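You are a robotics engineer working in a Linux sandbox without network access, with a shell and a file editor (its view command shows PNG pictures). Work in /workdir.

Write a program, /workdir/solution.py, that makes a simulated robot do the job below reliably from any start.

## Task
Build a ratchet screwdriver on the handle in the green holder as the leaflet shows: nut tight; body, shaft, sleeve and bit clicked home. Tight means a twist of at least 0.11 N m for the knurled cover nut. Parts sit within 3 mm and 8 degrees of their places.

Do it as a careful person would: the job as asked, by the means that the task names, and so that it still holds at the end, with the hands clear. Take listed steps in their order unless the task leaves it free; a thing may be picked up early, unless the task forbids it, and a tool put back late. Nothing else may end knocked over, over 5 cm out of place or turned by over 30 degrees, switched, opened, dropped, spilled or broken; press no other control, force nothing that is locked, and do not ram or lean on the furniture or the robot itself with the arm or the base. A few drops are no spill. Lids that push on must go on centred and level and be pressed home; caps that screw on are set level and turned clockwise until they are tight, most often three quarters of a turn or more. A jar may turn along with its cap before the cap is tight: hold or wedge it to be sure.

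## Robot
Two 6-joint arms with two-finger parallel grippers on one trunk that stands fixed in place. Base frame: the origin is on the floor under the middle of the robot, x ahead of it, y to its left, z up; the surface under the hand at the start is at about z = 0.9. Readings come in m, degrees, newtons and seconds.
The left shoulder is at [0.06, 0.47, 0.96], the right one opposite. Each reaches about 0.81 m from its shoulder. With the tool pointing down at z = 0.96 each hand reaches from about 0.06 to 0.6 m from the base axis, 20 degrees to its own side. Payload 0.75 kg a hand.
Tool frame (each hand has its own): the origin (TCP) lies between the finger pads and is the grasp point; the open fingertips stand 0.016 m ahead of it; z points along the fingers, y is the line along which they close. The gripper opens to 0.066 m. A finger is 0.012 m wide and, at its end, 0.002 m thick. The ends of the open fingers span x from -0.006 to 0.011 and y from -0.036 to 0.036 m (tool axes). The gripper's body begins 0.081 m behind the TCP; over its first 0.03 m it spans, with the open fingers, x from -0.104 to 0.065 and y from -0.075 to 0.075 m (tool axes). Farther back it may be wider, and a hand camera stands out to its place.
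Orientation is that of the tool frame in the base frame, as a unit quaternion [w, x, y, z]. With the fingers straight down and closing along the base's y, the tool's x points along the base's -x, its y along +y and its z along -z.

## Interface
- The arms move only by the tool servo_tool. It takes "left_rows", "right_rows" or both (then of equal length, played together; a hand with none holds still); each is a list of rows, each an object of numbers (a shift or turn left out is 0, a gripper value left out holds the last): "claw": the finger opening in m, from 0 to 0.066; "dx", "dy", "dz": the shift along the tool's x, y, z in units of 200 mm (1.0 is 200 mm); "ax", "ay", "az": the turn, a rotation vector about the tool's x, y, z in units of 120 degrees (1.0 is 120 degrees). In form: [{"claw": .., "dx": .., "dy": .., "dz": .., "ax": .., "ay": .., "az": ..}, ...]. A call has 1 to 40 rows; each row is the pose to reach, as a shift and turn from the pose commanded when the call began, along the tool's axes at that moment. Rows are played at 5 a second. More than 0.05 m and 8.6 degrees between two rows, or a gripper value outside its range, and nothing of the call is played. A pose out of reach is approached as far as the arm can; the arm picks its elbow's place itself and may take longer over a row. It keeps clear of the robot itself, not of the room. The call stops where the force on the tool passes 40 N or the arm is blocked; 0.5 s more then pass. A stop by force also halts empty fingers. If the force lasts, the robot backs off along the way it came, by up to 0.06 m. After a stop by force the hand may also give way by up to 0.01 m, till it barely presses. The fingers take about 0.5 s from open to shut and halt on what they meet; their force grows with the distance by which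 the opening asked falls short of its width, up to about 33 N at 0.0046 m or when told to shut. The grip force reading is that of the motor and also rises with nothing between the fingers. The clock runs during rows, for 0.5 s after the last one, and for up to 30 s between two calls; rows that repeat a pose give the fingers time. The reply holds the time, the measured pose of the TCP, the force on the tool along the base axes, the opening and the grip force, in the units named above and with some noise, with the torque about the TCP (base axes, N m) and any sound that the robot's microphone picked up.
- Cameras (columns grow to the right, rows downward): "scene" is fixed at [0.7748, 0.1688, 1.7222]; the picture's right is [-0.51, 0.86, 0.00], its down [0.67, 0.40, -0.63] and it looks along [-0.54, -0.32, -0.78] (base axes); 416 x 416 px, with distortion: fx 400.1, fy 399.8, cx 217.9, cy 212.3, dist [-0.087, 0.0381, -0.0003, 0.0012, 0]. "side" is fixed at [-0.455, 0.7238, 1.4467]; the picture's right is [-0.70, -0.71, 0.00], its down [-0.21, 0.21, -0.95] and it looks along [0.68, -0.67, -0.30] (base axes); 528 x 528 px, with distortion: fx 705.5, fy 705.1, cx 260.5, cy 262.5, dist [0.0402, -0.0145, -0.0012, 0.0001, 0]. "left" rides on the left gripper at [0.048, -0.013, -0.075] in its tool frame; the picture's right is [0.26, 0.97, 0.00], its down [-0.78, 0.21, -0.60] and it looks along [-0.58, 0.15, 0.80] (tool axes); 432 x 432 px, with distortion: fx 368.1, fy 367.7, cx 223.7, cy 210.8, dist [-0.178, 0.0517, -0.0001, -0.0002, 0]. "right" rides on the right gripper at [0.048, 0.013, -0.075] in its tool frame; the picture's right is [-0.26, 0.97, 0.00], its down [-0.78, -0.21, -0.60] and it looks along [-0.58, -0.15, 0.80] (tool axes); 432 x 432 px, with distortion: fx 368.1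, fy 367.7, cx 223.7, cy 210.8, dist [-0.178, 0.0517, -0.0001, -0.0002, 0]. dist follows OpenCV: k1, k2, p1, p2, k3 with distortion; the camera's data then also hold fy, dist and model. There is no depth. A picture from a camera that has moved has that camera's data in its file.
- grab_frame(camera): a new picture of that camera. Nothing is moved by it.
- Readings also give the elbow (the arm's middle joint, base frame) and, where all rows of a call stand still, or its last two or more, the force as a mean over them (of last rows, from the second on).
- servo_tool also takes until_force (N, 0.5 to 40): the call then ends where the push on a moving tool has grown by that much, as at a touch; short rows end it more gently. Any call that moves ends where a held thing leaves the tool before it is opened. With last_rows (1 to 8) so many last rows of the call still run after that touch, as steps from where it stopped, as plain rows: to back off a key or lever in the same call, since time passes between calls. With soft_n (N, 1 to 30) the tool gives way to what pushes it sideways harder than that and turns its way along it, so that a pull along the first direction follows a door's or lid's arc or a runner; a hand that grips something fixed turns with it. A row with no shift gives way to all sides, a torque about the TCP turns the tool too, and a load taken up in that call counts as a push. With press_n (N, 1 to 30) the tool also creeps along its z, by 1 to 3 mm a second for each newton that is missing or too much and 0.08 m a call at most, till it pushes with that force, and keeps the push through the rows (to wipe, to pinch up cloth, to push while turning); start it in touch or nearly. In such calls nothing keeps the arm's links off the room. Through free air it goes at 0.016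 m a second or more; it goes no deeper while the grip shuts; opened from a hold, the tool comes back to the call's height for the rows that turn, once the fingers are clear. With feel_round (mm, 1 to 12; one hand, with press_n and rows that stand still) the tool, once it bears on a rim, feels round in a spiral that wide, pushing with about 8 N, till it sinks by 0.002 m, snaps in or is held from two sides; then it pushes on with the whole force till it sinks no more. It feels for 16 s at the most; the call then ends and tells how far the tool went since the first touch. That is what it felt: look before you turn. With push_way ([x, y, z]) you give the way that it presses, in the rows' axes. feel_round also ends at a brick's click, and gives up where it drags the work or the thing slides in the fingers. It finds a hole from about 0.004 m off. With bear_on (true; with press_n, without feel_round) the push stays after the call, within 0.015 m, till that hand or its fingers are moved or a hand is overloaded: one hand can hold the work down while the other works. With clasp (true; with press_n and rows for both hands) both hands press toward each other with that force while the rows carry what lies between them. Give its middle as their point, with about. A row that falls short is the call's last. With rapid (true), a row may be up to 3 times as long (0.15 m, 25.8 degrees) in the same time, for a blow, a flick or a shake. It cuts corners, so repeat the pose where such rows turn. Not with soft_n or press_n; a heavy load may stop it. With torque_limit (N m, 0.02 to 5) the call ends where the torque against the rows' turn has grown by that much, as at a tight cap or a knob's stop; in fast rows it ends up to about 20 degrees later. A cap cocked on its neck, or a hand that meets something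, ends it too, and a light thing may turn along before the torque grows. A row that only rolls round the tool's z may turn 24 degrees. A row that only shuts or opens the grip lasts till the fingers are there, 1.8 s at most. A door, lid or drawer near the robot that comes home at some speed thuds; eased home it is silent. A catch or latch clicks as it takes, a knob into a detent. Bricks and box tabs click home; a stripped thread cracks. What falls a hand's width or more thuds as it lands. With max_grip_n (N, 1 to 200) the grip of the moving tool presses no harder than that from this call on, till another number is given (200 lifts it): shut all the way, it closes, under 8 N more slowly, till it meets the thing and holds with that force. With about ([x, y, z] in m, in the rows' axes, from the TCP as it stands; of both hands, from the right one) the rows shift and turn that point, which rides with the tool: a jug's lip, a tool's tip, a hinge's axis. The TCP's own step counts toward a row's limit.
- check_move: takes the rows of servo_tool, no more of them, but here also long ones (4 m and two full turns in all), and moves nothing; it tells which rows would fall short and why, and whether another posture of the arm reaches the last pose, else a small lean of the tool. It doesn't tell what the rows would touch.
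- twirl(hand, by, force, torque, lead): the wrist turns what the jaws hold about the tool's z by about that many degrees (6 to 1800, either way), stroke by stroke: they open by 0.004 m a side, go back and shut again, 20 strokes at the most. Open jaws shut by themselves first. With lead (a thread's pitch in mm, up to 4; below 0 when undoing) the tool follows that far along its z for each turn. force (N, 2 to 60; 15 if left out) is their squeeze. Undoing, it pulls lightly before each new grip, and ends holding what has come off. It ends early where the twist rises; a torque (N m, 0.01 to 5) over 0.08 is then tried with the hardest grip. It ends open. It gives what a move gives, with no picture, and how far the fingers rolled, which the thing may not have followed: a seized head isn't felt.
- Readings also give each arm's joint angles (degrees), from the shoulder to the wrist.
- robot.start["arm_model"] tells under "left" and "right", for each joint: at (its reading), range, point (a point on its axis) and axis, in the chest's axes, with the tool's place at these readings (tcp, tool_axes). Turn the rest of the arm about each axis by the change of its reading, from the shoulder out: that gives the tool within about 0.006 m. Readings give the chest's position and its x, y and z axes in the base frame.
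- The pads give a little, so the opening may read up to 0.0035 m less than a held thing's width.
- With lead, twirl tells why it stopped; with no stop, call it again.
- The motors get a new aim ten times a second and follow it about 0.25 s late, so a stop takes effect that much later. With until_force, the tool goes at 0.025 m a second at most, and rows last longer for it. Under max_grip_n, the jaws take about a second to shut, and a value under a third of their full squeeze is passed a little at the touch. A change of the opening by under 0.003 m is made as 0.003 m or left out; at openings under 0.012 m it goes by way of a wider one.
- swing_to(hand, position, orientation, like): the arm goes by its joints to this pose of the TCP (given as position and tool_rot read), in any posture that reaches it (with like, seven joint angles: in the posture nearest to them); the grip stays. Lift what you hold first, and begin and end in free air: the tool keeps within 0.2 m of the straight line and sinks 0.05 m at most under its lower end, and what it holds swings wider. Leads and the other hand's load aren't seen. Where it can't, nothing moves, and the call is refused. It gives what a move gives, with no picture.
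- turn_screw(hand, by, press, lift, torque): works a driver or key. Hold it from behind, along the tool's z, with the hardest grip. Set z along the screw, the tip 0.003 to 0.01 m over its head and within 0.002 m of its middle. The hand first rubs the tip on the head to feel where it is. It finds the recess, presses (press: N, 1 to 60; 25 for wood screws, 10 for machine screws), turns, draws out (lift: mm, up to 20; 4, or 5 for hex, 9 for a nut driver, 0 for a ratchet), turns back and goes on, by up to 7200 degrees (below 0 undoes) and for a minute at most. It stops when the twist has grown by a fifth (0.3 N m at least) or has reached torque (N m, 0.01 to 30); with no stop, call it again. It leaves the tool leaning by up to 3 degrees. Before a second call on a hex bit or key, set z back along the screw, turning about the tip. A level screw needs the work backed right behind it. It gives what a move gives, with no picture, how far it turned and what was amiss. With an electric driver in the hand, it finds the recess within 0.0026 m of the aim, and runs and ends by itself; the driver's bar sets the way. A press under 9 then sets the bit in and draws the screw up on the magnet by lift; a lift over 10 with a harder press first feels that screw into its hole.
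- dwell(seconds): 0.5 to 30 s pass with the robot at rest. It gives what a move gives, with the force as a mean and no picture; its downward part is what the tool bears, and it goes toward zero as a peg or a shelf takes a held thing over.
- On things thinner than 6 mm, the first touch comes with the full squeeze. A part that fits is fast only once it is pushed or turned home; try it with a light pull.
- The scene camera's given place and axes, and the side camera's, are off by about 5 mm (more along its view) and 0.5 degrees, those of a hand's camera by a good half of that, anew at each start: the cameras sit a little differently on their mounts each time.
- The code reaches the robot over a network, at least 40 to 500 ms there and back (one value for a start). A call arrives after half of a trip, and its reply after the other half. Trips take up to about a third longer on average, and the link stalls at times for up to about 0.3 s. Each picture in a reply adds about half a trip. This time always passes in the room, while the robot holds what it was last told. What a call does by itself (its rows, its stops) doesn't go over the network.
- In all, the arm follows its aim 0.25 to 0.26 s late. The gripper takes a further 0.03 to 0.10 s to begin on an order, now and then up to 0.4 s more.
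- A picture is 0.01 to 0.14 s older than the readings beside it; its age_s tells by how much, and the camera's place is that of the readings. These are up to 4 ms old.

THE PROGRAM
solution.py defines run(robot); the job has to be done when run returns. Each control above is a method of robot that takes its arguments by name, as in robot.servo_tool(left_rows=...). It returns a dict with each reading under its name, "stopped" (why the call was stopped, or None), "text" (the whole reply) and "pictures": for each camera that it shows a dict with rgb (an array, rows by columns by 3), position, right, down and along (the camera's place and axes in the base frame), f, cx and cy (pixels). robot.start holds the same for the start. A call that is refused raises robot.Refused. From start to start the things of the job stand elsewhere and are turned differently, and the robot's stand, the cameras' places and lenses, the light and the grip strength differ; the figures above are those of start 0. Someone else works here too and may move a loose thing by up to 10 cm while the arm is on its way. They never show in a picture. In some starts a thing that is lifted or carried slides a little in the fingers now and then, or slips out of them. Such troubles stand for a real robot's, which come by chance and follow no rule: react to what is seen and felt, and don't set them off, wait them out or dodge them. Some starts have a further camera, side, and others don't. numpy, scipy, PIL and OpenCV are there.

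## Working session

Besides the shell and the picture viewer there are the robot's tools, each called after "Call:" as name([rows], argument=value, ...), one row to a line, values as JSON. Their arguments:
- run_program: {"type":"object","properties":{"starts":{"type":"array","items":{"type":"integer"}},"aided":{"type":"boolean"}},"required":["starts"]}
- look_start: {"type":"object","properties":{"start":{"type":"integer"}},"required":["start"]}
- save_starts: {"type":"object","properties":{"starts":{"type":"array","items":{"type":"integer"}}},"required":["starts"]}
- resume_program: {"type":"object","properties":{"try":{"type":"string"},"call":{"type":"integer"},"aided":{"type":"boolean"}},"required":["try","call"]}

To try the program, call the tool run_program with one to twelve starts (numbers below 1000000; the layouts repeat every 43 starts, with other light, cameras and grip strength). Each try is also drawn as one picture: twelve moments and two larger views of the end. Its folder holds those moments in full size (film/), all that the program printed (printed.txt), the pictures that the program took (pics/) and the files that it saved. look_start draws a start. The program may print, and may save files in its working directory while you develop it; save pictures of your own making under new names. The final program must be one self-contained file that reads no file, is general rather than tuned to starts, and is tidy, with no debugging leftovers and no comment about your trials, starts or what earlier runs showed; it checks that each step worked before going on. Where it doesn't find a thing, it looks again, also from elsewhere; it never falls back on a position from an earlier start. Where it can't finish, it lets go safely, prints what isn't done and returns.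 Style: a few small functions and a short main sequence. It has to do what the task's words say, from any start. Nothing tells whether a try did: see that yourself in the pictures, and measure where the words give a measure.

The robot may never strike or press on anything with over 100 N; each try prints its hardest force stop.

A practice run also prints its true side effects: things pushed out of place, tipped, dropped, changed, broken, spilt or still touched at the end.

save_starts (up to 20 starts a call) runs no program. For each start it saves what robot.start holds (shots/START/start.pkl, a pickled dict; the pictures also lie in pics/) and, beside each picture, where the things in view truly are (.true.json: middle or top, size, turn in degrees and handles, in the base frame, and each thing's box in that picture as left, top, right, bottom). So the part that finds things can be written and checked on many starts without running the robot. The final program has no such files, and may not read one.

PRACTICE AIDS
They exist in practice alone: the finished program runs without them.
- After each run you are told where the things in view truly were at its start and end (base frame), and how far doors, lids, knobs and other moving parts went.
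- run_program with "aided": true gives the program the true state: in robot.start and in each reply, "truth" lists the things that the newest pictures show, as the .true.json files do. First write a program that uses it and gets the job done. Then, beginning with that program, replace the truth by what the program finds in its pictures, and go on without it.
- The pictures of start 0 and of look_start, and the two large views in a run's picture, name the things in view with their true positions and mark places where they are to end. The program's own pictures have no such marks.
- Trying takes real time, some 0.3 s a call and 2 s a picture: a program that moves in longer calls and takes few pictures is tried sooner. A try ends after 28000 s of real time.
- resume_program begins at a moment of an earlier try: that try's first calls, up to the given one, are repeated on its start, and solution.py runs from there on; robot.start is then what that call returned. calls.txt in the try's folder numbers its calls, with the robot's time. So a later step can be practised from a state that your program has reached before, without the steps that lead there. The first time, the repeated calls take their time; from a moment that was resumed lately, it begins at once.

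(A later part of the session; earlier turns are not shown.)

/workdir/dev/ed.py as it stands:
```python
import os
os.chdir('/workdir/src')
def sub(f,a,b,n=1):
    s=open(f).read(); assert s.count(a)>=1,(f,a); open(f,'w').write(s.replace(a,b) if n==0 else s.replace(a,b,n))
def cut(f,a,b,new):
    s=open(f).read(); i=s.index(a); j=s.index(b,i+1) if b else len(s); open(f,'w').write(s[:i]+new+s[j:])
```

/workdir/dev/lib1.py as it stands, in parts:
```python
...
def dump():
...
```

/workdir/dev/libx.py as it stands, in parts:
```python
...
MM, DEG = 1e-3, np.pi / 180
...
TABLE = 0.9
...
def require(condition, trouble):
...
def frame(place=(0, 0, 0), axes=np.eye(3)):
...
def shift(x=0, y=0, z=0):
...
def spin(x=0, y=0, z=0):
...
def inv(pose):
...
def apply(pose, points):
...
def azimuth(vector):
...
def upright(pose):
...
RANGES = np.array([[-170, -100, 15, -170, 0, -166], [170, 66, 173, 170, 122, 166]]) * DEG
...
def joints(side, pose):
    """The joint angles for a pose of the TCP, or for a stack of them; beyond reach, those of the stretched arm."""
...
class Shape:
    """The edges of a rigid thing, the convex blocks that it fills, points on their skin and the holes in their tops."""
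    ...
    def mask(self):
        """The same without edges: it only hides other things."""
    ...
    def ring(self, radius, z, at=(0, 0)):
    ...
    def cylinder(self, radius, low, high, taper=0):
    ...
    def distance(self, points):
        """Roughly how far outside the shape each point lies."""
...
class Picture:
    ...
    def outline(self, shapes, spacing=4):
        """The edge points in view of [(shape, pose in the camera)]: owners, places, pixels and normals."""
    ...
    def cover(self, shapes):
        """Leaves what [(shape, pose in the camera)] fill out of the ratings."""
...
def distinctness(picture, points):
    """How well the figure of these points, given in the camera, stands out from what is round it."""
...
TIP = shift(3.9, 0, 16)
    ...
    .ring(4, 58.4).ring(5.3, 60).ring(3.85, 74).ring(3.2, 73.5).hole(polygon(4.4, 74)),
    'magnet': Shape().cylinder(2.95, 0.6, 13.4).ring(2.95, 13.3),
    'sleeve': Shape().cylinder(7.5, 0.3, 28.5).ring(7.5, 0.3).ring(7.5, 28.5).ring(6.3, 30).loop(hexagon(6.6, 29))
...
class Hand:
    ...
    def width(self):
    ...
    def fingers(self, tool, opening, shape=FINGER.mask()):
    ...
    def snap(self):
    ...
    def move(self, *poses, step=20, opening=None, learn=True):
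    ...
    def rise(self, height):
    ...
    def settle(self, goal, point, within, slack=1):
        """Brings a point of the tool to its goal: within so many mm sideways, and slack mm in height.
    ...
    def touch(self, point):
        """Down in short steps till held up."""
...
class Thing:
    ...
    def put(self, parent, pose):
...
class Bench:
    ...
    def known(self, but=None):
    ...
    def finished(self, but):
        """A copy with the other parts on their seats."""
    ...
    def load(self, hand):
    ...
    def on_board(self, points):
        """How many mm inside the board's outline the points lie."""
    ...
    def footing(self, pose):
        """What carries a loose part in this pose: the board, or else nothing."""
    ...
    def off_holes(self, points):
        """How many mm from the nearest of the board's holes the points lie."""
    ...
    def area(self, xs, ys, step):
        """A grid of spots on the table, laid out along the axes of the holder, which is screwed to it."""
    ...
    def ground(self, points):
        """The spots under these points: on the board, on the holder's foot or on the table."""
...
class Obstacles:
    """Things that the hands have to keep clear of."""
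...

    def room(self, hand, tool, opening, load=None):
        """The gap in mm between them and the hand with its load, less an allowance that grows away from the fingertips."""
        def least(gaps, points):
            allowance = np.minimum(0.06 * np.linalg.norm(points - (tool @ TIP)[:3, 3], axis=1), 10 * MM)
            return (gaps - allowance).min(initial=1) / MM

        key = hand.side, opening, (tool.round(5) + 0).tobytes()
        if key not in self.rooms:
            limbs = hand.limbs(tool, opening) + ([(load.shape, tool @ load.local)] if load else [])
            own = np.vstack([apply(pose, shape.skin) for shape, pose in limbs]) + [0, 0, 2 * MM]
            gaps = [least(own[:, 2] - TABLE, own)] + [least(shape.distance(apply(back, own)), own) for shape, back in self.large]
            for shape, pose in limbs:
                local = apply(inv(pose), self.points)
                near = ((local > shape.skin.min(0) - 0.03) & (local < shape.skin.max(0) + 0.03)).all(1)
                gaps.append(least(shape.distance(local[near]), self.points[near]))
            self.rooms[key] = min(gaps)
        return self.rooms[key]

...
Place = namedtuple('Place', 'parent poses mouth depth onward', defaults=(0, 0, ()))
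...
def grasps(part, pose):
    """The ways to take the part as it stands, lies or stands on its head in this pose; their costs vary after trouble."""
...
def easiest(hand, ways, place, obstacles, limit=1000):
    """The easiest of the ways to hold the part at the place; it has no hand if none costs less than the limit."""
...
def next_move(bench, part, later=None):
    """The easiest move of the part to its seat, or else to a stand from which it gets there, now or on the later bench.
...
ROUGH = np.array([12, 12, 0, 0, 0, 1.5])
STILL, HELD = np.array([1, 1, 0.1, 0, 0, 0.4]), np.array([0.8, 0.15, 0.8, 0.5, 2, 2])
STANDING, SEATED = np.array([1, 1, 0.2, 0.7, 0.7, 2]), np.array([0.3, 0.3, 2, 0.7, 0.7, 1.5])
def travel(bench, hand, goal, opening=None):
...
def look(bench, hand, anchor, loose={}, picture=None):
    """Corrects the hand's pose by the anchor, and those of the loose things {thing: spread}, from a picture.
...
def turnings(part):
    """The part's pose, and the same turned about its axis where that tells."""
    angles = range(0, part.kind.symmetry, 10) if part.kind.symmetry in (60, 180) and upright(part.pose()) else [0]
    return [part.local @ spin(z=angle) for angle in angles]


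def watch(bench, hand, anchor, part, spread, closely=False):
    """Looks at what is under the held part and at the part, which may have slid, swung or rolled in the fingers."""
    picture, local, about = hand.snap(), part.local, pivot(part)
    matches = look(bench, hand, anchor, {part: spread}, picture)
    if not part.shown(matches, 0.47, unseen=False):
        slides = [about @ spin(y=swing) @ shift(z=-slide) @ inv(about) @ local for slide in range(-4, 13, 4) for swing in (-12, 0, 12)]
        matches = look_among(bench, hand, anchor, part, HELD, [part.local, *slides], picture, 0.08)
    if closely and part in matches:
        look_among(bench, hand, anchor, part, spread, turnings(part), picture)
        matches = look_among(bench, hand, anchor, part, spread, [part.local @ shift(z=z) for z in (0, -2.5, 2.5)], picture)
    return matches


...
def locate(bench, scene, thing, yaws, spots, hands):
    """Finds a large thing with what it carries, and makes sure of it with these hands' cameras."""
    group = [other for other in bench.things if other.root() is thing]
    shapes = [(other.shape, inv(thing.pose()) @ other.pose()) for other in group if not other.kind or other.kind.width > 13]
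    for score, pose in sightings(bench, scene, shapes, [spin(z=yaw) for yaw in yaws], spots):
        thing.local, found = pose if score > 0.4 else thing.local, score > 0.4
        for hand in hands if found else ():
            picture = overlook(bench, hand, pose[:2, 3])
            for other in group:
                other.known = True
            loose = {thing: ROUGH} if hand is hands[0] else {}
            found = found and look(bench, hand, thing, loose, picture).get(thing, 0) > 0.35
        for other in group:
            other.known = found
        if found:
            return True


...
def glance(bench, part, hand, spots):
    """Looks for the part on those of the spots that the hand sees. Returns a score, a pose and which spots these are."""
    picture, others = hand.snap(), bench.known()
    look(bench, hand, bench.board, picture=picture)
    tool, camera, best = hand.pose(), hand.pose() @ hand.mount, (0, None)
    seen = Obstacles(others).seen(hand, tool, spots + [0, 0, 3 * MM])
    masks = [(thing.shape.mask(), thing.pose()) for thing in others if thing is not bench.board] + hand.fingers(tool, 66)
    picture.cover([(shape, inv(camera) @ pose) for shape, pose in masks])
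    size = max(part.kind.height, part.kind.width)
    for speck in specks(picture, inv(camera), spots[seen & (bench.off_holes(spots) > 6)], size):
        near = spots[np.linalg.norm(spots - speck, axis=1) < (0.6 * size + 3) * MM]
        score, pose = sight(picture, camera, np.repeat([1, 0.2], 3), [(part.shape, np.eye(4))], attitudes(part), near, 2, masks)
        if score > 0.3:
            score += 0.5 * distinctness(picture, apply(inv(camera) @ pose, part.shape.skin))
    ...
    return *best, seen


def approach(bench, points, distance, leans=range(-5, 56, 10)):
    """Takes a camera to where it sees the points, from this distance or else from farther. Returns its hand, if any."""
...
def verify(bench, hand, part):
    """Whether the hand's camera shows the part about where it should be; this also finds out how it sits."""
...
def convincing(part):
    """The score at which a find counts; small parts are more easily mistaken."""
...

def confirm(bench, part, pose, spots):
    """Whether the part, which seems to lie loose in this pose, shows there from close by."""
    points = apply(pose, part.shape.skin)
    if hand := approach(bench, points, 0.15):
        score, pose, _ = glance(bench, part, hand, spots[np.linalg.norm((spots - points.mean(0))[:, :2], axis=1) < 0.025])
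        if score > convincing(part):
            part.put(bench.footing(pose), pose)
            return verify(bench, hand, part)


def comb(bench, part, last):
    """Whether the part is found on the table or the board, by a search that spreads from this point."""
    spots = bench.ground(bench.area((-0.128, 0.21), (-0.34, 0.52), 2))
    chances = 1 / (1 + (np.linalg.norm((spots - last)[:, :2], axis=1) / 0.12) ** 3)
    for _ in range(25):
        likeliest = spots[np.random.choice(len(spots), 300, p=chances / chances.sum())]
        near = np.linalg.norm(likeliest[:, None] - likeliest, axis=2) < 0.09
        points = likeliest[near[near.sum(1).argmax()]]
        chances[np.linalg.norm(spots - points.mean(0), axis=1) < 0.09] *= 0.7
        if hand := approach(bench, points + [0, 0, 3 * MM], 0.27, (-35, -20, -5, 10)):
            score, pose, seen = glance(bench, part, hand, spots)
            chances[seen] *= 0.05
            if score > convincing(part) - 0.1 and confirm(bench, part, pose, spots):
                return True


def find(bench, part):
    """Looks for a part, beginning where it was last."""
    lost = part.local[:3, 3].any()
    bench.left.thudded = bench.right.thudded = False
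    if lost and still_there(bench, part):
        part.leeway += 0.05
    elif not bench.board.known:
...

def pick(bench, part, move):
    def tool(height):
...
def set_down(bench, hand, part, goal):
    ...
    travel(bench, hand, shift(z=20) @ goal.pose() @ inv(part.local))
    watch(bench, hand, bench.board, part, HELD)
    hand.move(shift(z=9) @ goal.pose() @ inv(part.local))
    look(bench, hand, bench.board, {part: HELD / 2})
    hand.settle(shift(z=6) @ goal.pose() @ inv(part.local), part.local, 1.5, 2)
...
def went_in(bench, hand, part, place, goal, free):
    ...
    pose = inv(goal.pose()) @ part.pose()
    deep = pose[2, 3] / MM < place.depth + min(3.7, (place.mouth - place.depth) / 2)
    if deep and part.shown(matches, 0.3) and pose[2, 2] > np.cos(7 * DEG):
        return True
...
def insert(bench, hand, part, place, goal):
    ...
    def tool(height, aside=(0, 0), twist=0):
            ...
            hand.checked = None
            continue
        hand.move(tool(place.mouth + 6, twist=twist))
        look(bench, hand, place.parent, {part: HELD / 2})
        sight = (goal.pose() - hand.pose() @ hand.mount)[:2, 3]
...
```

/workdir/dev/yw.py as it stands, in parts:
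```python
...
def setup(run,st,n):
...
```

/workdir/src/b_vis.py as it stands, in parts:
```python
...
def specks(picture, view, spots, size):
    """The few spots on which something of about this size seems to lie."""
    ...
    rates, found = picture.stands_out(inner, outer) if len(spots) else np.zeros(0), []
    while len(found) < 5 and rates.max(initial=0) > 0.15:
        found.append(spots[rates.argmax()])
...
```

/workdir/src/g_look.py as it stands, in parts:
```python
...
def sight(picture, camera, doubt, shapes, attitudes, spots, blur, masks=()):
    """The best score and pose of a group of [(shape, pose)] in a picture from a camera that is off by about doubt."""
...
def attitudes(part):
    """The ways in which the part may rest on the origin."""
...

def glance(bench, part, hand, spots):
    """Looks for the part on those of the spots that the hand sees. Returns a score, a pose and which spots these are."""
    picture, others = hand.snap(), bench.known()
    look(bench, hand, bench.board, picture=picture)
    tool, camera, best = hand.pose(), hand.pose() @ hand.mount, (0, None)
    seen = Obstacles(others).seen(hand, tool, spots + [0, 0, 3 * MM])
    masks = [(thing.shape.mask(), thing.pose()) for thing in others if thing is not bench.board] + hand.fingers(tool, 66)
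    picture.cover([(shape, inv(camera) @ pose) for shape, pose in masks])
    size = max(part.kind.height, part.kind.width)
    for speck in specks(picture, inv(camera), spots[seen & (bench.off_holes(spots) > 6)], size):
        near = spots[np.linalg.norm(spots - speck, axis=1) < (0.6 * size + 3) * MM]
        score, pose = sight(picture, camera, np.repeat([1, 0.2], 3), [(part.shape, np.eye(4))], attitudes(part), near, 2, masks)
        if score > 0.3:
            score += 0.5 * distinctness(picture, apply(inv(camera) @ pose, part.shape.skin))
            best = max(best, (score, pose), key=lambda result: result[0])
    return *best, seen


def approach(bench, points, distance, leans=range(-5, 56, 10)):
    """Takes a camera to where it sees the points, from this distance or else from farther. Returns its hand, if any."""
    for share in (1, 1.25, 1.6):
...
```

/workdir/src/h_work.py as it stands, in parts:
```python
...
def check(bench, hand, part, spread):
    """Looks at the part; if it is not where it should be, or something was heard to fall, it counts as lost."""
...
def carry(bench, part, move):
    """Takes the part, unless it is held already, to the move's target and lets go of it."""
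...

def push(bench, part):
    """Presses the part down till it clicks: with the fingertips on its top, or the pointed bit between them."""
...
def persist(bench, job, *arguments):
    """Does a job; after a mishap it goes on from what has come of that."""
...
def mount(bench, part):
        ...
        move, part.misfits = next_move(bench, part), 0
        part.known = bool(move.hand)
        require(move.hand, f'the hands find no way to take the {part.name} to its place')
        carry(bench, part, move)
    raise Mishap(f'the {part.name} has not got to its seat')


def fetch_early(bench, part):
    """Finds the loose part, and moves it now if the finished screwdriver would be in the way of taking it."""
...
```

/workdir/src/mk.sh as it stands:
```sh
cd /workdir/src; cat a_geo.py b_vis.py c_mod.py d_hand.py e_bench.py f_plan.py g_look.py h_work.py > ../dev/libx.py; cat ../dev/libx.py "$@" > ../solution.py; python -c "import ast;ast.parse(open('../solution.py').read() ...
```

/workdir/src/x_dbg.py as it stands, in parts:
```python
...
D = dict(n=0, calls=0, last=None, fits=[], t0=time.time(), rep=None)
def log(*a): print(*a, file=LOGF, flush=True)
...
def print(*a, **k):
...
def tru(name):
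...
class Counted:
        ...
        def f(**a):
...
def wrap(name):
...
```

```bash
cd /workdir; cp -r src bak/src_039; cd src; PYTHONPATH=../dev python - <<'E'
from ed import *
sub('c_mod.py',"Shape().cylinder(2.95, 0.6, 13.4).ring(2.95, 13.3),","Shape().cylinder(2.95, 0.6, 13.4).ring(2.95, 0.6).ring(2.95, 13.3),")
sub('g_look.py',"""    angles = range(0, part.kind.symmetry, 10) if part.kind.symmetry in (60, 180) and upright(part.pose()) else [0]
    return [part.local @ spin(z=angle) for angle in angles]""","""    half = part.kind.symmetry // 2
    angles = sorted(range(-half, half, 10), key=abs) if half in (30, 90) and upright(part.pose()) else [0]
    return [part.local @ spin(z=angle) for angle in angles]""")
sub('g_look.py',"[part.local, *slides], picture, 0.08)","[part.local, *slides], picture, 0.08 if part in matches else 0.58)")
sub('g_look.py',"""            loose = {thing: ROUGH} if hand is hands[0] else {}
            found = found and look(bench, hand, thing, loose, picture).get(thing, 0) > 0.35""","""            loose, least = ({thing: ROUGH}, 0.53) if hand is hands[0] else ({}, 0.35)
            found = found and look(bench, hand, thing, loose, picture).get(thing, 0) > least""")
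sub('g_look.py',"""    seen = Obstacles(others).seen(hand, tool, spots + [0, 0, 3 * MM])
    masks = [(thing.shape.mask(), thing.pose()) for thing in others if thing is not bench.board] + hand.fingers(tool, 66)
    picture.cover([(shape, inv(camera) @ pose) for shape, pose in masks])
""","""    seen = Obstacles(others).seen(hand, tool, spots + np.random.normal([0, 0, 3], [5, 5, 0], spots.shape) * MM)
    masks = [(thing.shape.mask(), thing.pose()) for thing in others if thing is not bench.board] + hand.fingers(tool, 66)
    picture.cover([(shape, inv(camera) @ pose) for shape, pose in masks])
    masks.append((bench.board.shape.mask(), shift(z=-1.5) @ bench.board.pose()))
""")
cut('g_look.py','def comb(','def find(','''def comb(bench, part, last):
    """Whether the part is found on the table or the board, by a search that spreads from this point."""
    spots = bench.ground(bench.area((-0.128, 0.21), (-0.34, 0.52), 2))
    spots = spots[Obstacles(bench.known()).gaps(spots + [0, 0, 3 * MM]).min(0) > 2 * MM]
    chances = 1 / (1 + (np.linalg.norm((spots - last)[:, :2], axis=1) / 0.12) ** 3)
    for _ in range(25):
        likeliest = spots[np.random.choice(len(spots), 300, p=chances / chances.sum())]
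        near = np.linalg.norm(likeliest[:, None] - likeliest, axis=2) < 0.09
        points = likeliest[near[near.sum(1).argmax()]]
        chances[np.linalg.norm(spots - points.mean(0), axis=1) < 0.09] *= 0.7
        if hand := approach(bench, points + [0, 0, 3 * MM], 0.27, (-35, -20, -5, 10)):
            score, pose, seen = glance(bench, part, hand, spots)
            chances[seen] *= 0.05
            if score > convincing(part) - 0.1:
                there = np.linalg.norm((spots - apply(pose, part.shape.skin).mean(0))[:, :2], axis=1) < 0.025
                if confirm(bench, part, pose, spots[there]):
                    return True
                spots, chances = spots[~there], chances[~there]


''')
cut('g_look.py','def confirm(','def comb(','''def confirm(bench, part, pose, spots):
    """Whether the part, which seems to lie loose in this pose on these spots, shows there from close by."""
    if hand := approach(bench, apply(pose, part.shape.skin), 0.15):
        score, pose, _ = glance(bench, part, hand, spots)
        if score > convincing(part):
            part.put(bench.footing(pose), pose)
            return verify(bench, hand, part)


''')
sub('e_bench.py',"""    def room(self, hand,""",'''    def gaps(self, points):
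        """How far the points lie outside each of the large ones."""
        return np.array([shape.distance(apply(back, points)) for shape, back in self.large])

    def room(self, hand,''')
sub('e_bench.py',"gaps = [least(own[:, 2] - TABLE, own)] + [least(shape.distance(apply(back, own)), own) for shape, back in self.large]","gaps = [least(gap, own) for gap in (own[:, 2] - TABLE, *self.gaps(own))]")
sub('h_work.py','''def pick(bench''','''def allow(bench, hand, tool):
    """Makes sure that the hand can take this pose, which has changed with the way its load sits in the fingers."""
    angles, room = joints(hand.side, tool), Obstacles(bench.known(but=bench.load(hand))).room(hand, tool, hand.width())
    require(room > -5 and (RANGES[0] < angles).all() and (angles < RANGES[1]).all(), 'the hand can not get there as it holds the part')


def pick(bench''')
sub('h_work.py',"""    watch(bench, hand, bench.board, part, HELD)
""","""    watch(bench, hand, bench.board, part, HELD)
    allow(bench, hand, shift(z=5) @ goal.pose() @ inv(part.local))
""")
sub('h_work.py',"""            continue
        hand.move(tool(place.mouth + 6""","""            continue
        allow(bench, hand, tool(place.depth + 2))
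        hand.move(tool(place.mouth + 6""")
sub('h_work.py',"(place.mouth - place.depth) / 2)\n","(place.mouth - place.depth) / 2) and np.hypot(*pose[:2, 3]) < 5 * MM\n")
E
sh mk.sh x_dbg.py; cd ../dev; python - <<'E'
from yw import *
import libx
for run,st,ns in (('039_start80','body',(45,51,15)),):
  for n in ns:
    b,h,pic=setup(run,st,n); bit=b.parts[-1]; bit.known=False; h.snap=lambda:pic
    spots=b.ground(b.area((-0.128,0.21),(-0.34,0.52),2)); spots=spots[Obstacles(b.known()).gaps(spots+[0,0,.003]).min(0)>.002]
    s,p,seen=glance(b,bit,h,spots); print(n,len(spots),'%.2f'%s,p is not None and (apply(p,bit.shape.skin).mean(0).round(3),azimuth(p[:,2])))
print([ (t.name) for t in b.known() if np.ptp(t.shape.skin,axis=0).max()>.09])
E
```

```text
45 57842 0.00 False
51 57842 0.64 (array([0.519, 0.095, 0.903]), np.float64(-109.74078477679834))
15 57842 0.81 (array([0.366, 0.128, 0.903]), np.float64(-90.93290279857592))
['board', 'holder', 'leaflet']
```

```bash
cd /workdir/dev; cat > gl.py <<'E'
from yw import *
import rt
G=glance.__globals__
def draw(pic, shapes, name, scale=2):
    im = cv2.resize((255 * (pic.rgb[..., ::-1] / 255.) ** .75).astype(np.uint8), None, fx=scale, fy=scale, interpolation=cv2.INTER_CUBIC)
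    for p in pic.outline(shapes, 3)[2]: cv2.circle(im, tuple(np.round(((p + .5) * scale - .5) * 16).astype(int)), 11, (0, 0, 255), -1, cv2.LINE_AA, 4)
    cv2.imwrite(name, im, [1, 85])
_s=G['sight']; LOG=[]
def s2(picture,camera,doubt,shapes,att,spots,blur,masks):
    s,p=_s(picture,camera,doubt,shapes,att,spots,blur,masks)
    if p is not None:
        pts=apply(p,shapes[0][0].skin); sh=[(shapes[0][0],inv(camera)@p)]+[(a,inv(camera)@c) for a,c in masks]
        LOG.append((s,distinctness(picture,apply(inv(camera),pts)),pts.mean(0),len(picture.outline(sh)[0]),sh,np.linalg.norm(pts.mean(0)-camera[:3,3])))
    return s,p
G['sight']=s2
def go(run,st,n,name='bit'):
    b,h,pic=setup(run,st,n); bit=[p for p in b.parts if p.name==name][0]; bit.known=False; h.snap=lambda:pic
    spots=b.ground(b.area((-0.128,0.21),(-0.34,0.52),2)); spots=spots[Obstacles(b.known()).gaps(spots+[0,0,.003]).min(0)>.002]
    LOG.clear(); s,p,seen=glance(b,bit,h,spots)
    print(n,'%.2f'%s,*['| %.2f d%.2f %s n%d r%.2f'%(a,d,c.round(3)[:2],k,r) for a,d,c,k,_,r in LOG])
    if LOG: draw(pic,max(LOG,key=lambda e:e[0]+.5*e[1])[4],f'/workdir/v/g{n}.jpg')
if __name__=='__main__':
    for n in sys.argv[3:]: go(sys.argv[1],sys.argv[2],int(n))
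E
python gl.py 039_start80 body 45 45 51 15; cd ..; python dev/mont.py v/a.png 3 0.6 v/g45.jpg v/g51.jpg v/g15.jpg
```

```text
45 0.37 | 0.29 d0.59 [0.493 0.015] n26 r0.21 | 0.26 d0.34 [ 0.501 -0.019] n14 r0.25 | 0.22 d0.02 [ 0.548 -0.427] n10 r0.64 | 0.28 d-0.11 [0.5   0.064] n36 r0.17 | 0.33 d0.07 [0.505 0.018] n15 r0.22
45 0.39 | 0.29 d0.59 [0.493 0.015] n26 r0.21 | 0.26 d0.34 [ 0.501 -0.019] n14 r0.25 | 0.22 d0.02 [ 0.548 -0.427] n10 r0.64 | 0.28 d-0.11 [0.5   0.064] n36 r0.17 | 0.32 d0.13 [0.505 0.017] n15 r0.22
51 0.64 | 0.21 d0.14 [ 0.516 -0.143] n20 r0.22 | 0.40 d0.46 [0.519 0.095] n20 r0.39 | 0.26 d0.00 [0.503 0.005] n14 r0.31 | 0.16 d0.14 [ 0.515 -0.163] n28 r0.19 | 0.16 d0.04 [0.582 0.082] n20 r0.39
15 0.81 | 0.30 d-0.06 [0.409 0.02 ] n20 r0.36 | 0.35 d0.25 [0.522 0.094] n11 r0.44 | 0.20 d0.00 [ 0.439 -0.021] n19 r0.34 | 0.15 d0.25 [ 0.518 -0.137] n31 r0.25 | 0.51 d0.59 [0.366 0.128] n14 r0.48
```

View /workdir/v/a.png

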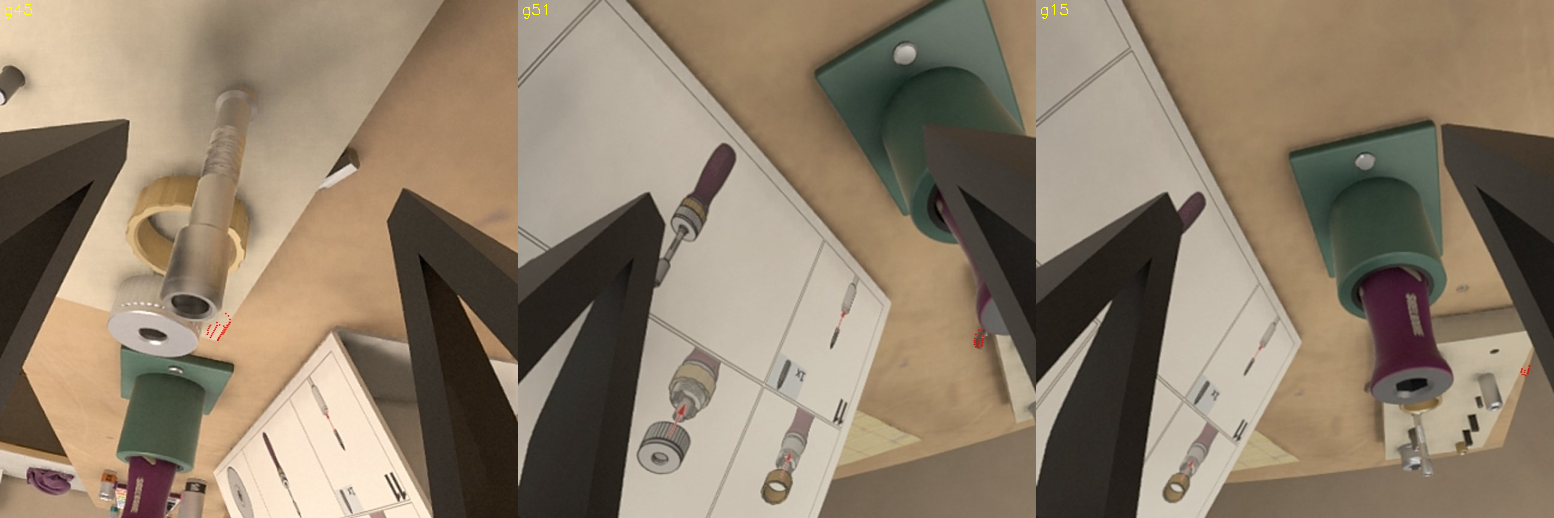

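```bash
cd /workdir/src; PYTHONPATH=../dev python - <<'E'
from ed import *
cut('g_look.py','def glance(','def approach(','''def glance(bench, part, hand, spots):
    """Looks for the part on those of the spots that the hand sees well. Returns a score, a pose and which spots these are."""
    picture, size = hand.snap(), max(part.kind.height, part.kind.width)
    look(bench, hand, bench.board, picture=picture)
    tool, camera, best = hand.pose(), hand.pose() @ hand.mount, (0, None)
    seen = Obstacles(bench.known()).seen(hand, tool, spots + np.random.normal([0, 0, 3], [5, 5, 0], spots.shape) * MM)
    seen &= np.linalg.norm(spots - camera[:3, 3], axis=1) < 0.43
    for ground, chosen in ((bench.board, bench.on_board(spots) > 0), (None, bench.on_board(spots) < 0)):
        masks = [(thing.shape.mask(), thing.pose()) for thing in bench.known(but=ground)] + hand.fingers(tool, 66)
        picture.cover([(shape, inv(camera) @ pose) for shape, pose in masks])
        for speck in specks(picture, inv(camera), spots[chosen & seen & (bench.off_holes(spots) > 6)], size):
            near = spots[chosen & (np.linalg.norm(spots - speck, axis=1) < (0.6 * size + 3) * MM)]
            score, pose = sight(picture, camera, np.repeat([1, 0.2], 3), [(part.shape, np.eye(4))], attitudes(part), near, 2, masks)
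            if score > 0.3:
                score += 0.5 * distinctness(picture, apply(inv(camera) @ pose, part.shape.skin))
                best = max(best, (score, pose), key=lambda result: result[0])
    return *best, seen


''')
sub('b_vis.py','len(found) < 5 and','len(found) < 4 and')
sub('g_look.py','convincing(part) - 0.1:','convincing(part) - 0.15:')
E
sh mk.sh x_dbg.py; cd ../dev; python gl.py 039_start80 body 45 51 15 | cut -c1-330; grep -B8 "glance bit.*T \[" ../runs/039_start53/log.txt | grep -E "^   look" | awk '{print $2}' | head -14 | tr '\n' ' '
```

```text
45 0.39 | 0.29 d0.59 [0.493 0.015] n26 r0.21 | 0.28 d-0.11 [0.5   0.064] n36 r0.17 | 0.26 d-0.02 [0.503 0.082] n46 r0.16 | 0.26 d-0.02 [0.503 0.082] n46 r0.16 | 0.39 d0.00 [0.519 0.093] n44 r0.17 | 0.25 d-0.02 [0.576 0.012] n34 r0.24 | 0.07 d-0.07 [0.531 0.153] n65 r0.14 | 0.20 d0.15 [ 0.52  -0.137] n17 r0.36
51 0.76 | 0.22 d-0.26 [0.511 0.121] n19 r0.40 | 0.20 d0.18 [0.506 0.085] n19 r0.37 | 0.24 d0.46 [0.508 0.102] n20 r0.39 | 0.22 d-0.24 [0.514 0.143] n19 r0.42 | 0.41 d0.69 [0.525 0.11 ] n22 r0.41 | 0.21 d0.14 [ 0.516 -0.143] n20 r0.22 | 0.26 d0.00 [0.503 0.005] n14 r0.31 | 0.40 d0.46 [0.519 0.095] n20 r0.39
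15 0.31 | 0.30 d-0.06 [0.409 0.02 ] n20 r0.36 | 0.39 d-0.16 [0.382 0.077] n20 r0.42 | 0.19 d-0.19 [0.434 0.013] n21 r0.35 | 0.19 d-0.19 [0.434 0.013] n21 r0.35 | 0.20 d0.00 [ 0.439 -0.021] n19 r0.34 | 0.16 d0.17 [ 0.515 -0.156] n27 r0.23 | 0.18 d0.15 [ 0.516 -0.159] n24 r0.23 | 0.24 d-0.08 [0.511 0.017] n19 r0.36
7 8 14 20 26 30 36 42 48 54 57 63 69 75 
```

```bash
cd /workdir/src; PYTHONPATH=../dev python - <<'E'
from ed import *
sub('h_work.py','''def push(bench''','''def drag(bench, part):
    """Draws a part that lies on the table, where the fingers can't get round it, into the open: with the fingertips on its top."""
    obstacles, points, ways = Obstacles(bench.known(but=part)), part.points(), grasps(part, part.pose())
    lift, spots = shift(z=np.ptp(points[:, 2]) / MM / 2 + 2), bench.area((-0.1, 0.2), (-0.34, 0.52), 5)
    shut, place = ways._replace(widths=np.full(len(ways.widths), -6)), Place(None, lift @ part.pose()[None])
    move = min((easiest(hand, shut, place, obstacles) for hand in bench.hands), key=lambda move: move.cost)
    require(hand := move.hand, f'the {part.name} is out of reach')
    spots = spots[np.linalg.norm(spots - points.mean(0), axis=1) < 0.04]
    goal = spots[(obstacles.gaps(spots).min(0) + np.random.normal(0, 2 * MM, len(spots))).argmax()]
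    step = frame((goal - points.mean(0)) * [1, 1, 0])
    travel(bench, hand, shift(z=25) @ lift @ part.pose() @ move.hold, 0)
    for height in (12, 4):
        check(bench, hand, part, STANDING)
        hand.settle(shift(z=height) @ lift @ part.pose() @ move.hold, TIP, 0.8, 1.5)
    hand.touch(TIP)
    hand.move(shift(z=-4) @ step @ hand.pose(), step=4, learn=False)
    hand.rise(25)
    part.local, part.known = step @ part.local, False


def push(bench''')
sub('h_work.py','''        part.known = bool(move.hand)
        require(move.hand, f'the hands find no way to take the {part.name} to its place')
        carry(bench, part, move)
''','''        part.known = bool(move.hand)
        if move.hand:
            carry(bench, part, move)
        else:
            require(part.parent is None and abs(part.local[2, 2]) < 0.7, f'the hands find no way to take the {part.name} to its place')
            drag(bench, part)
''')
E
cat x_res.py x_drop.py; cat > x_bit.py <<'E'

@wrap('drag')
def _(f, bench, part):
    log(' drag', part.pose()[:3, 3].round(3), 'T', tru(part.name)); f(bench, part); log(' dragged', part.pose()[:3, 3].round(3))
E
cat x_bit.py >> x_dbg.py; cat > x_bit.py <<'E'

def run(robot):
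    robot = Counted(robot); bench = Bench(robot)
    try:
        persist(bench, survey); bit = bench.parts[-1]
        persist(bench, find, bit)
        for k in range(2):
            if not bit.known: persist(bench, find, bit)
            move = next_move(bench, bit, bench.finished(but=bit))
            if move.hand: break
            drag(bench, bit)
    except Exception: log(traceback.format_exc())
    finally: pickle.dump(D.get('shots'), open('shots.pkl', 'wb')); log('END calls', D['calls'], 'real %.0f' % (time.time() - D['t0']))
E
sh mk.sh x_dbg.py x_bit.py
```

```text
def run(robot):
    bench = resumed(Counted(robot), PATH)
    try:
        for part in bench.parts[[p.name for p in bench.parts].index(FIRST):]:
            bench.right.clicked = False
            persist(bench, mount, part)
        persist(bench, withdraw)
    except Exception: log(traceback.format_exc())
    pickle.dump(D.get('shots'), open('shots.pkl', 'wb'))


DROP = dict(todo=None)
@wrap('fly')
def _(f, bench, hand, goal, opening):
    load = bench.load(hand)
    if DROP['todo'] is None:
        rng = np.random.default_rng(); k = rng.integers(3); DROP['todo'] = {p.name for p in bench.parts[k::3]}; log('DROPS', DROP['todo'])
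    if not load or load.name not in DROP['todo']:
        return f(bench, hand, goal, opening)
    DROP['todo'].remove(load.name); hand.recall(goal)
    way = hand.way(route(hand, goal, hand.width(), Obstacles(bench.known(but=load)), load), 20)
    k = int(np.random.uniform(1, min(len(way), 9)))
    hand.drive(joints(hand.side, way[:k]) - hand.offsets)
    hand.drive(joints(hand.side, way[k:k + 2]) - hand.offsets, hand.width() + 14)
    log('DROPPED', load.name, 'row', k, 'of', len(way), load.pose()[:3, 3].round(3)); hand.grip(0)
    raise Mishap('test drop')
```

Call:
run_program(starts=[80,53,79,81], aided=true)

```text
start 80: the program ran to its end; ended at 1961 s after 415 calls; force stops 0; side effects: none; picture: runs/040_start80/film.png
truly, at the start (base frame, m): small bronze bush middle [0.421, 0.263, 0.931], turned -96.0 degrees; steel pawl middle [0.416, 0.218, 0.929], turned -96.0 degrees; steel pawl middle [0.412, 0.173, 0.929], turned -96.0 degrees; ratchet gear middle [0.474, 0.187, 0.932], turned -96.0 degrees; fluted selector collar middle [0.464, 0.09, 0.932], turned -96.0 degrees; rod magnet middle [0.408, 0.129, 0.928], turned -96.0 degrees; ratchet body middle [0.479, 0.247, 0.927], turned -96.0 degrees; knurled cover nut middle [0.459, 0.032, 0.934], turned -96.0 degrees; screwdriver shaft middle [0.469, 0.138, 0.95], turned -96.0 degrees; bit holder sleeve middle [0.403, 0.084, 0.94], turned -96.0 degrees; deep nineteen millimetre socket middle [0.474, -0.531, 0.938], turned -99.0 degrees; short twelve millimetre socket middle [0.413, -0.589, 0.919], turned -96.0 degrees; beige parts board middle [0.44, 0.151, 0.912], turned -96.0 degrees; short nineteen millimetre socket middle [0.413, -0.65, 0.919], turned -94.0 degrees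; short twenty-two millimetre socket middle [0.485, -0.588, 0.919], turned -98.0 degrees; deep twenty-four millimetre socket middle [0.549, -0.531, 0.938], turned -79.0 degrees
truly, at the end (base frame, m): small bronze bush middle [0.421, 0.263, 0.931], turned -96.0 degrees; steel pawl middle [0.416, 0.218, 0.929], turned -96.0 degrees; steel pawl middle [0.412, 0.173, 0.929], turned -96.0 degrees; ratchet gear middle [0.474, 0.187, 0.932], turned -96.0 degrees; fluted selector collar middle [0.464, 0.09, 0.932], turned -96.0 degrees; rod magnet middle [0.408, 0.129, 0.928], turned -96.0 degrees; ratchet body middle [0.479, 0.247, 0.927], turned -96.0 degrees; knurled cover nut middle [0.459, 0.032, 0.934], turned -96.0 degrees; screwdriver shaft middle [0.469, 0.138, 0.95], turned -96.0 degrees; bit holder sleeve middle [0.403, 0.084, 0.94], turned -96.0 degrees; new cross-head bit middle [0.507, 0.104, 0.903], turned -30.0 degrees; beige parts board middle [0.44, 0.151, 0.912], turned -96.0 degrees; bare screwdriver handle middle [0.473, -0.12, 0.962], turned -90.0 degrees; deep nineteen millimetre socket middle [0.474, -0.531, 0.938], turned -99.0 degrees; short twelve millimetre socket middle [0.413, -0.589, 0.919], turned -96.0 degrees; yellow rag middle [0.78, 0.21, 0.903], its own corners [[0.635, 0.315, 0.902], [0.67, 0.078, 0.904], [0.923, 0.107, 0.901], [0.891, 0.351, 0.903]], 95% lying open
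the bit is not to be seen
the bit is not to be seen
the arm is held back
the bit is not to be seen
the bit is not to be seen

start 53: the program ran to its end; ended at 233 s after 53 calls; force stops 0; side effects: none; picture: runs/040_start53/film.png
truly, at the start (base frame, m): small bronze bush middle [0.378, 0.283, 0.931], turned -90.0 degrees; steel pawl middle [0.378, 0.238, 0.929], turned -90.0 degrees; steel pawl middle [0.378, 0.193, 0.929], turned -90.0 degrees; ratchet gear middle [0.438, 0.213, 0.932], turned -90.0 degrees; fluted selector collar middle [0.437, 0.115, 0.932], turned -90.0 degrees; rod magnet middle [0.377, 0.148, 0.928], turned -90.0 degrees; ratchet body middle [0.438, 0.273, 0.927], turned -90.0 degrees; knurled cover nut middle [0.437, 0.057, 0.934], turned -90.0 degrees; screwdriver shaft middle [0.438, 0.163, 0.95], turned -90.0 degrees; bit holder sleeve middle [0.377, 0.103, 0.94], turned -90.0 degrees; new cross-head bit middle [0.479, 0.138, 0.903], turned 179.0 degrees; deep nineteen millimetre socket middle [0.424, -0.531, 0.938], turned -99.0 degrees; short twelve millimetre socket middle [0.363, -0.589, 0.919], turned -96.0 degrees; short twenty-two millimetre socket middle [0.435, -0.588, 0.919], turned -98.0 degrees; short nineteen millimetre socket middle [0.363, -0.65, 0.919], turned -94.0 degrees; beige parts board middle [0.408, 0.173, 0.912], turned -90.0 degrees
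truly, at the end (base frame, m): small bronze bush middle [0.378, 0.283, 0.931], turned -90.0 degrees; steel pawl middle [0.378, 0.238, 0.929], turned -90.0 degrees; steel pawl middle [0.378, 0.193, 0.929], turned -90.0 degrees; ratchet gear middle [0.438, 0.213, 0.932], turned -90.0 degrees; fluted selector collar middle [0.437, 0.115, 0.932], turned -90.0 degrees; rod magnet middle [0.377, 0.148, 0.928], turned -90.0 degrees; ratchet body middle [0.438, 0.273, 0.927], turned -90.0 degrees; knurled cover nut middle [0.437, 0.057, 0.934], turned -90.0 degrees; screwdriver shaft middle [0.438, 0.163, 0.95], turned -90.0 degrees; bit holder sleeve middle [0.377, 0.103, 0.94], turned -90.0 degrees; new cross-head bit middle [0.512, 0.088, 0.903], turned 178.0 degrees; beige parts board middle [0.408, 0.173, 0.912], turned -90.0 degrees; bare screwdriver handle middle [0.423, -0.12, 0.962], turned -90.0 degrees; deep nineteen millimetre socket middle [0.424, -0.531, 0.938], turned -99.0 degrees; yellow rag middle [0.73, 0.21, 0.903], its own corners [[0.585, 0.315, 0.902], [0.62, 0.078, 0.904], [0.873, 0.107, 0.901], [0.841, 0.351, 0.903]], 95% lying open; short twelve millimetre socket middle [0.363, -0.589, 0.919], turned -96.0 degrees

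start 79: the program ran to its end; ended at 131 s after 33 calls; force stops 0; side effects: none; picture: runs/040_start79/film.png
truly, at the start (base frame, m): small bronze bush middle [0.355, 0.205, 0.931], turned -85.0 degrees; steel pawl middle [0.359, 0.161, 0.929], turned -85.0 degrees; steel pawl middle [0.363, 0.116, 0.929], turned -85.0 degrees; ratchet gear middle [0.421, 0.141, 0.932], turned -85.0 degrees; fluted selector collar middle [0.429, 0.043, 0.932], turned -85.0 degrees; rod magnet middle [0.367, 0.071, 0.928], turned -85.0 degrees; ratchet body middle [0.415, 0.201, 0.927], turned -85.0 degrees; knurled cover nut middle [0.434, -0.014, 0.934], turned -85.0 degrees; screwdriver shaft middle [0.425, 0.091, 0.95], turned -85.0 degrees; bit holder sleeve middle [0.371, 0.026, 0.94], turned -85.0 degrees; new cross-head bit middle [0.288, -0.014, 0.903], turned -172.0 degrees; deep nineteen millimetre socket middle [0.374, -0.581, 0.938], turned -99.0 degrees; short twelve millimetre socket middle [0.313, -0.639, 0.919], turned -96.0 degrees; deep twenty-four millimetre socket middle [0.449, -0.581, 0.938], turned -79.0 degrees; beige parts board middle [0.394, 0.098, 0.912], turned -85.0 degrees; short twenty-two millimetre socket middle [0.385, -0.638, 0.919], turned -98.0 degrees
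truly, at the end (base frame, m): small bronze bush middle [0.355, 0.205, 0.931], turned -85.0 degrees; steel pawl middle [0.359, 0.161, 0.929], turned -85.0 degrees; steel pawl middle [0.363, 0.116, 0.929], turned -85.0 degrees; ratchet gear middle [0.421, 0.141, 0.932], turned -85.0 degrees; fluted selector collar middle [0.429, 0.043, 0.932], turned -85.0 degrees; rod magnet middle [0.367, 0.071, 0.928], turned -85.0 degrees; ratchet body middle [0.415, 0.201, 0.927], turned -85.0 degrees; knurled cover nut middle [0.434, -0.014, 0.934], turned -85.0 degrees; screwdriver shaft middle [0.425, 0.091, 0.95], turned -85.0 degrees; bit holder sleeve middle [0.371, 0.026, 0.94], turned -85.0 degrees; new cross-head bit middle [0.288, -0.014, 0.903], turned -172.0 degrees; beige parts board middle [0.394, 0.098, 0.912], turned -85.0 degrees; bare screwdriver handle middle [0.373, -0.17, 0.962], turned -90.0 degrees; deep nineteen millimetre socket middle [0.374, -0.581, 0.938], turned -99.0 degrees; short twelve millimetre socket middle [0.313, -0.639, 0.919], turned -96.0 degrees; deep twenty-four millimetre socket middle [0.449, -0.581, 0.938], turned -79.0 degrees

start 81: the program ran to its end; ended at 80 s after 21 calls; force stops 0; side effects: none; picture: runs/040_start81/film.png
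truly, at the start (base frame, m): small bronze bush middle [0.331, 0.176, 0.931], turned -86.0 degrees; steel pawl middle [0.334, 0.131, 0.929], turned -86.0 degrees; steel pawl middle [0.337, 0.086, 0.929], turned -86.0 degrees; ratchet gear middle [0.395, 0.11, 0.932], turned -86.0 degrees; fluted selector collar middle [0.402, 0.013, 0.932], turned -86.0 degrees; rod magnet middle [0.34, 0.041, 0.928], turned -86.0 degrees; ratchet body middle [0.391, 0.17, 0.927], turned -86.0 degrees; knurled cover nut middle [0.406, -0.045, 0.934], turned -86.0 degrees; screwdriver shaft middle [0.399, 0.06, 0.95], turned -86.0 degrees; bit holder sleeve middle [0.343, -0.004, 0.94], turned -86.0 degrees; new cross-head bit middle [0.306, -0.075, 0.903], turned -128.0 degrees; bare screwdriver handle middle [0.373, -0.17, 0.962], turned -90.0 degrees; beige parts board middle [0.368, 0.068, 0.912], turned -86.0 degrees; screwdriver leaflet middle [0.574, -0.2, 1.033], turned -89.0 degrees
truly, at the end (base frame, m): small bronze bush middle [0.331, 0.176, 0.931], turned -86.0 degrees; steel pawl middle [0.334, 0.131, 0.929], turned -86.0 degrees; steel pawl middle [0.337, 0.086, 0.929], turned -86.0 degrees; ratchet gear middle [0.395, 0.11, 0.932], turned -86.0 degrees; fluted selector collar middle [0.402, 0.013, 0.932], turned -86.0 degrees; rod magnet middle [0.34, 0.041, 0.928], turned -86.0 degrees; ratchet body middle [0.391, 0.17, 0.927], turned -86.0 degrees; knurled cover nut middle [0.406, -0.045, 0.934], turned -86.0 degrees; screwdriver shaft middle [0.399, 0.06, 0.95], turned -86.0 degrees; bit holder sleeve middle [0.343, -0.004, 0.94], turned -86.0 degrees; new cross-head bit middle [0.306, -0.075, 0.903], turned -128.0 degrees; bare screwdriver handle middle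 [0.373, -0.17, 0.962], turned -90.0 degrees; beige parts board middle [0.368, 0.068, 0.912], turned -86.0 degrees; screwdriver leaflet middle [0.574, -0.2, 1.033], turned -89.0 degrees
```

```bash
cd /workdir/runs; grep -E "^ drag|^ found|^ plan|END|^!!" 040_start53/log.txt 040_start79/log.txt | cut -c1-150; grep -E "glance|^!!|^ drag|^ found|END" 040_start80/log.txt | awk '/0.00 False/{next}{print}' | cut -c1-80 | grep -E "0\.5[0-3][0-9]?, 0\.(0[6-9]|1[0-2])|!!|drag|found|END" | head -40; grep -B12 "held back" 040_start80/log.txt | cut -c1-120 | tail -6; grep -B4 "held back" 039_start80/log.txt | cut -c1-120
```

```text
040_start53/log.txt: found [0.509 0.083 0.903] T [0.512, 0.088] y178 t90 z0.898
040_start53/log.txt: plan bit left cost 182 lean 47 -45 w8 to table up [0.355, 0.077, 0.925] [-25, 45, 59, -49, 74, 74] [-71, 36, 71, 43, 89, 67] 5s
040_start53/log.txt:END calls 53 real 167
040_start79/log.txt: found [ 0.28  -0.028  0.903] T [0.288, -0.014] y-172 t90 z0.9
040_start79/log.txt: plan bit left cost 133 lean 40 -50 w8 to table up [0.356, 0.003, 0.925] [-61, 17, 105, -32, 23, 44] [-75, 31, 81, 55, 64, 82] 13s
040_start79/log.txt:END calls 33 real 108
  glance bit 0.64 [0.517, 0.098, 0.903] T [0.507, 0.104] y-30 t90 z0.9
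  glance bit 0.52 [0.428, -0.017, 0.917] T [0.507, 0.104] y-30 t90 z0.9
  glance bit 0.43 [0.442, 0.32, 0.917] T [0.507, 0.104] y-30 t90 z0.9
  glance bit 0.45 [0.477, 0.007, 0.928] T [0.507, 0.104] y-30 t90 z0.9
  glance bit 0.55 [0.498, 0.074, 0.928] T [0.507, 0.104] y-30 t90 z0.9
  glance bit 0.49 [0.502, 0.041, 0.928] T [0.507, 0.104] y-30 t90 z0.9
  glance bit 0.57 [0.454, 0.015, 0.928] T [0.507, 0.104] y-30 t90 z0.9
  glance bit 0.63 [0.523, 0.164, 0.917] T [0.507, 0.104] y-30 t90 z0.9
!! the bit is not to be seen call 103
  glance bit 0.54 [0.517, 0.098, 0.903] T [0.507, 0.104] y-30 t90 z0.9
  glance bit 0.29 [0.354, -0.044, 0.903] T [0.507, 0.104] y-30 t90 z0.9
  glance bit 0.64 [0.528, 0.115, 0.903] T [0.507, 0.104] y-30 t90 z0.9
  glance bit 0.31 [0.518, 0.1, 0.903] T [0.507, 0.104] y-30 t90 z0.9
  glance bit 0.63 [0.525, 0.176, 0.917] T [0.507, 0.104] y-30 t90 z0.9
  glance bit 0.23 [0.525, 0.188, 0.928] T [0.507, 0.104] y-30 t90 z0.9
  glance bit 0.43 [0.351, -0.032, 0.903] T [0.507, 0.104] y-30 t90 z0.9
  glance bit 0.42 [0.435, -0.147, 0.903] T [0.507, 0.104] y-30 t90 z0.9
  glance bit 0.49 [0.427, -0.017, 0.917] T [0.507, 0.104] y-30 t90 z0.9
  glance bit 0.57 [0.442, 0.32, 0.917] T [0.507, 0.104] y-30 t90 z0.9
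  glance bit 0.46 [0.428, -0.017, 0.917] T [0.507, 0.104] y-30 t90 z0.9
!! the bit is not to be seen call 200
!! the arm is held back call 204
  glance bit 0.77 [0.496, 0.039, 0.928] T [0.507, 0.104] y-30 t90 z0.9
  glance bit 0.56 [0.35, -0.148, 0.903] T [0.507, 0.104] y-30 t90 z0.9
  glance bit 0.21 [0.349, -0.172, 0.903] T [0.507, 0.104] y-30 t90 z0.9
  glance bit 0.40 [0.443, 0.321, 0.917] T [0.507, 0.104] y-30 t90 z0.9
  glance bit 0.81 [0.517, 0.098, 0.903] T [0.507, 0.104] y-30 t90 z0.9
  glance bit 0.31 [0.521, 0.094, 0.903] T [0.507, 0.104] y-30 t90 z0.9
  glance bit 0.24 [0.353, -0.09, 0.903] T [0.507, 0.104] y-30 t90 z0.9
  glance bit 0.50 [0.677, 0.178, 0.903] T [0.507, 0.104] y-30 t90 z0.9
  glance bit 0.38 [0.424, 0.182, 0.942] T [0.507, 0.104] y-30 t90 z0.9
!! the bit is not to be seen call 286
  glance bit 0.55 [0.495, 0.028, 0.928] T [0.507, 0.104] y-30 t90 z0.9
  glance bit 0.30 [0.485, -0.177, 0.903] T [0.507, 0.104] y-30 t90 z0.9
  glance bit 0.39 [0.659, 0.291, 0.903] T [0.507, 0.104] y-30 t90 z0.9
  glance bit 0.83 [0.516, 0.098, 0.903] T [0.507, 0.104] y-30 t90 z0.9
  glance bit 0.19 [0.504, 0.099, 0.928] T [0.507, 0.104] y-30 t90 z0.9
  glance bit 0.41 [0.427, -0.02, 0.917] T [0.507, 0.104] y-30 t90 z0.9
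  glance bit 0.18 [0.366, 0.137, 0.903] T [0.507, 0.104] y-30 t90 z0.9
  glance bit 0.50 [0.427, -0.017, 0.917] T [0.507, 0.104] y-30 t90 z0.9
   sight 454 0.31 0.34 0.28 0.36 0.38 0.43 ([0.521, 0.104, 0.903], np.float64(0.0), -129) 0s
  glance bit 0.46 [0.428, -0.017, 0.917] T [0.507, 0.104] y-30 t90 z0.9
!! the bit is not to be seen call 200
 recover [None, None] [66.1, 66.1]
 find bit
!! the arm is held back call 204
  glance bit 0.52 [0.497, 0.185, 0.942] T [0.507, 0.104] y-30 t90 z0.9
!! the bit is not to be seen call 327
 recover [None, None] [65.8, 66.1]
 find bit
!! the arm is held back call 331
```

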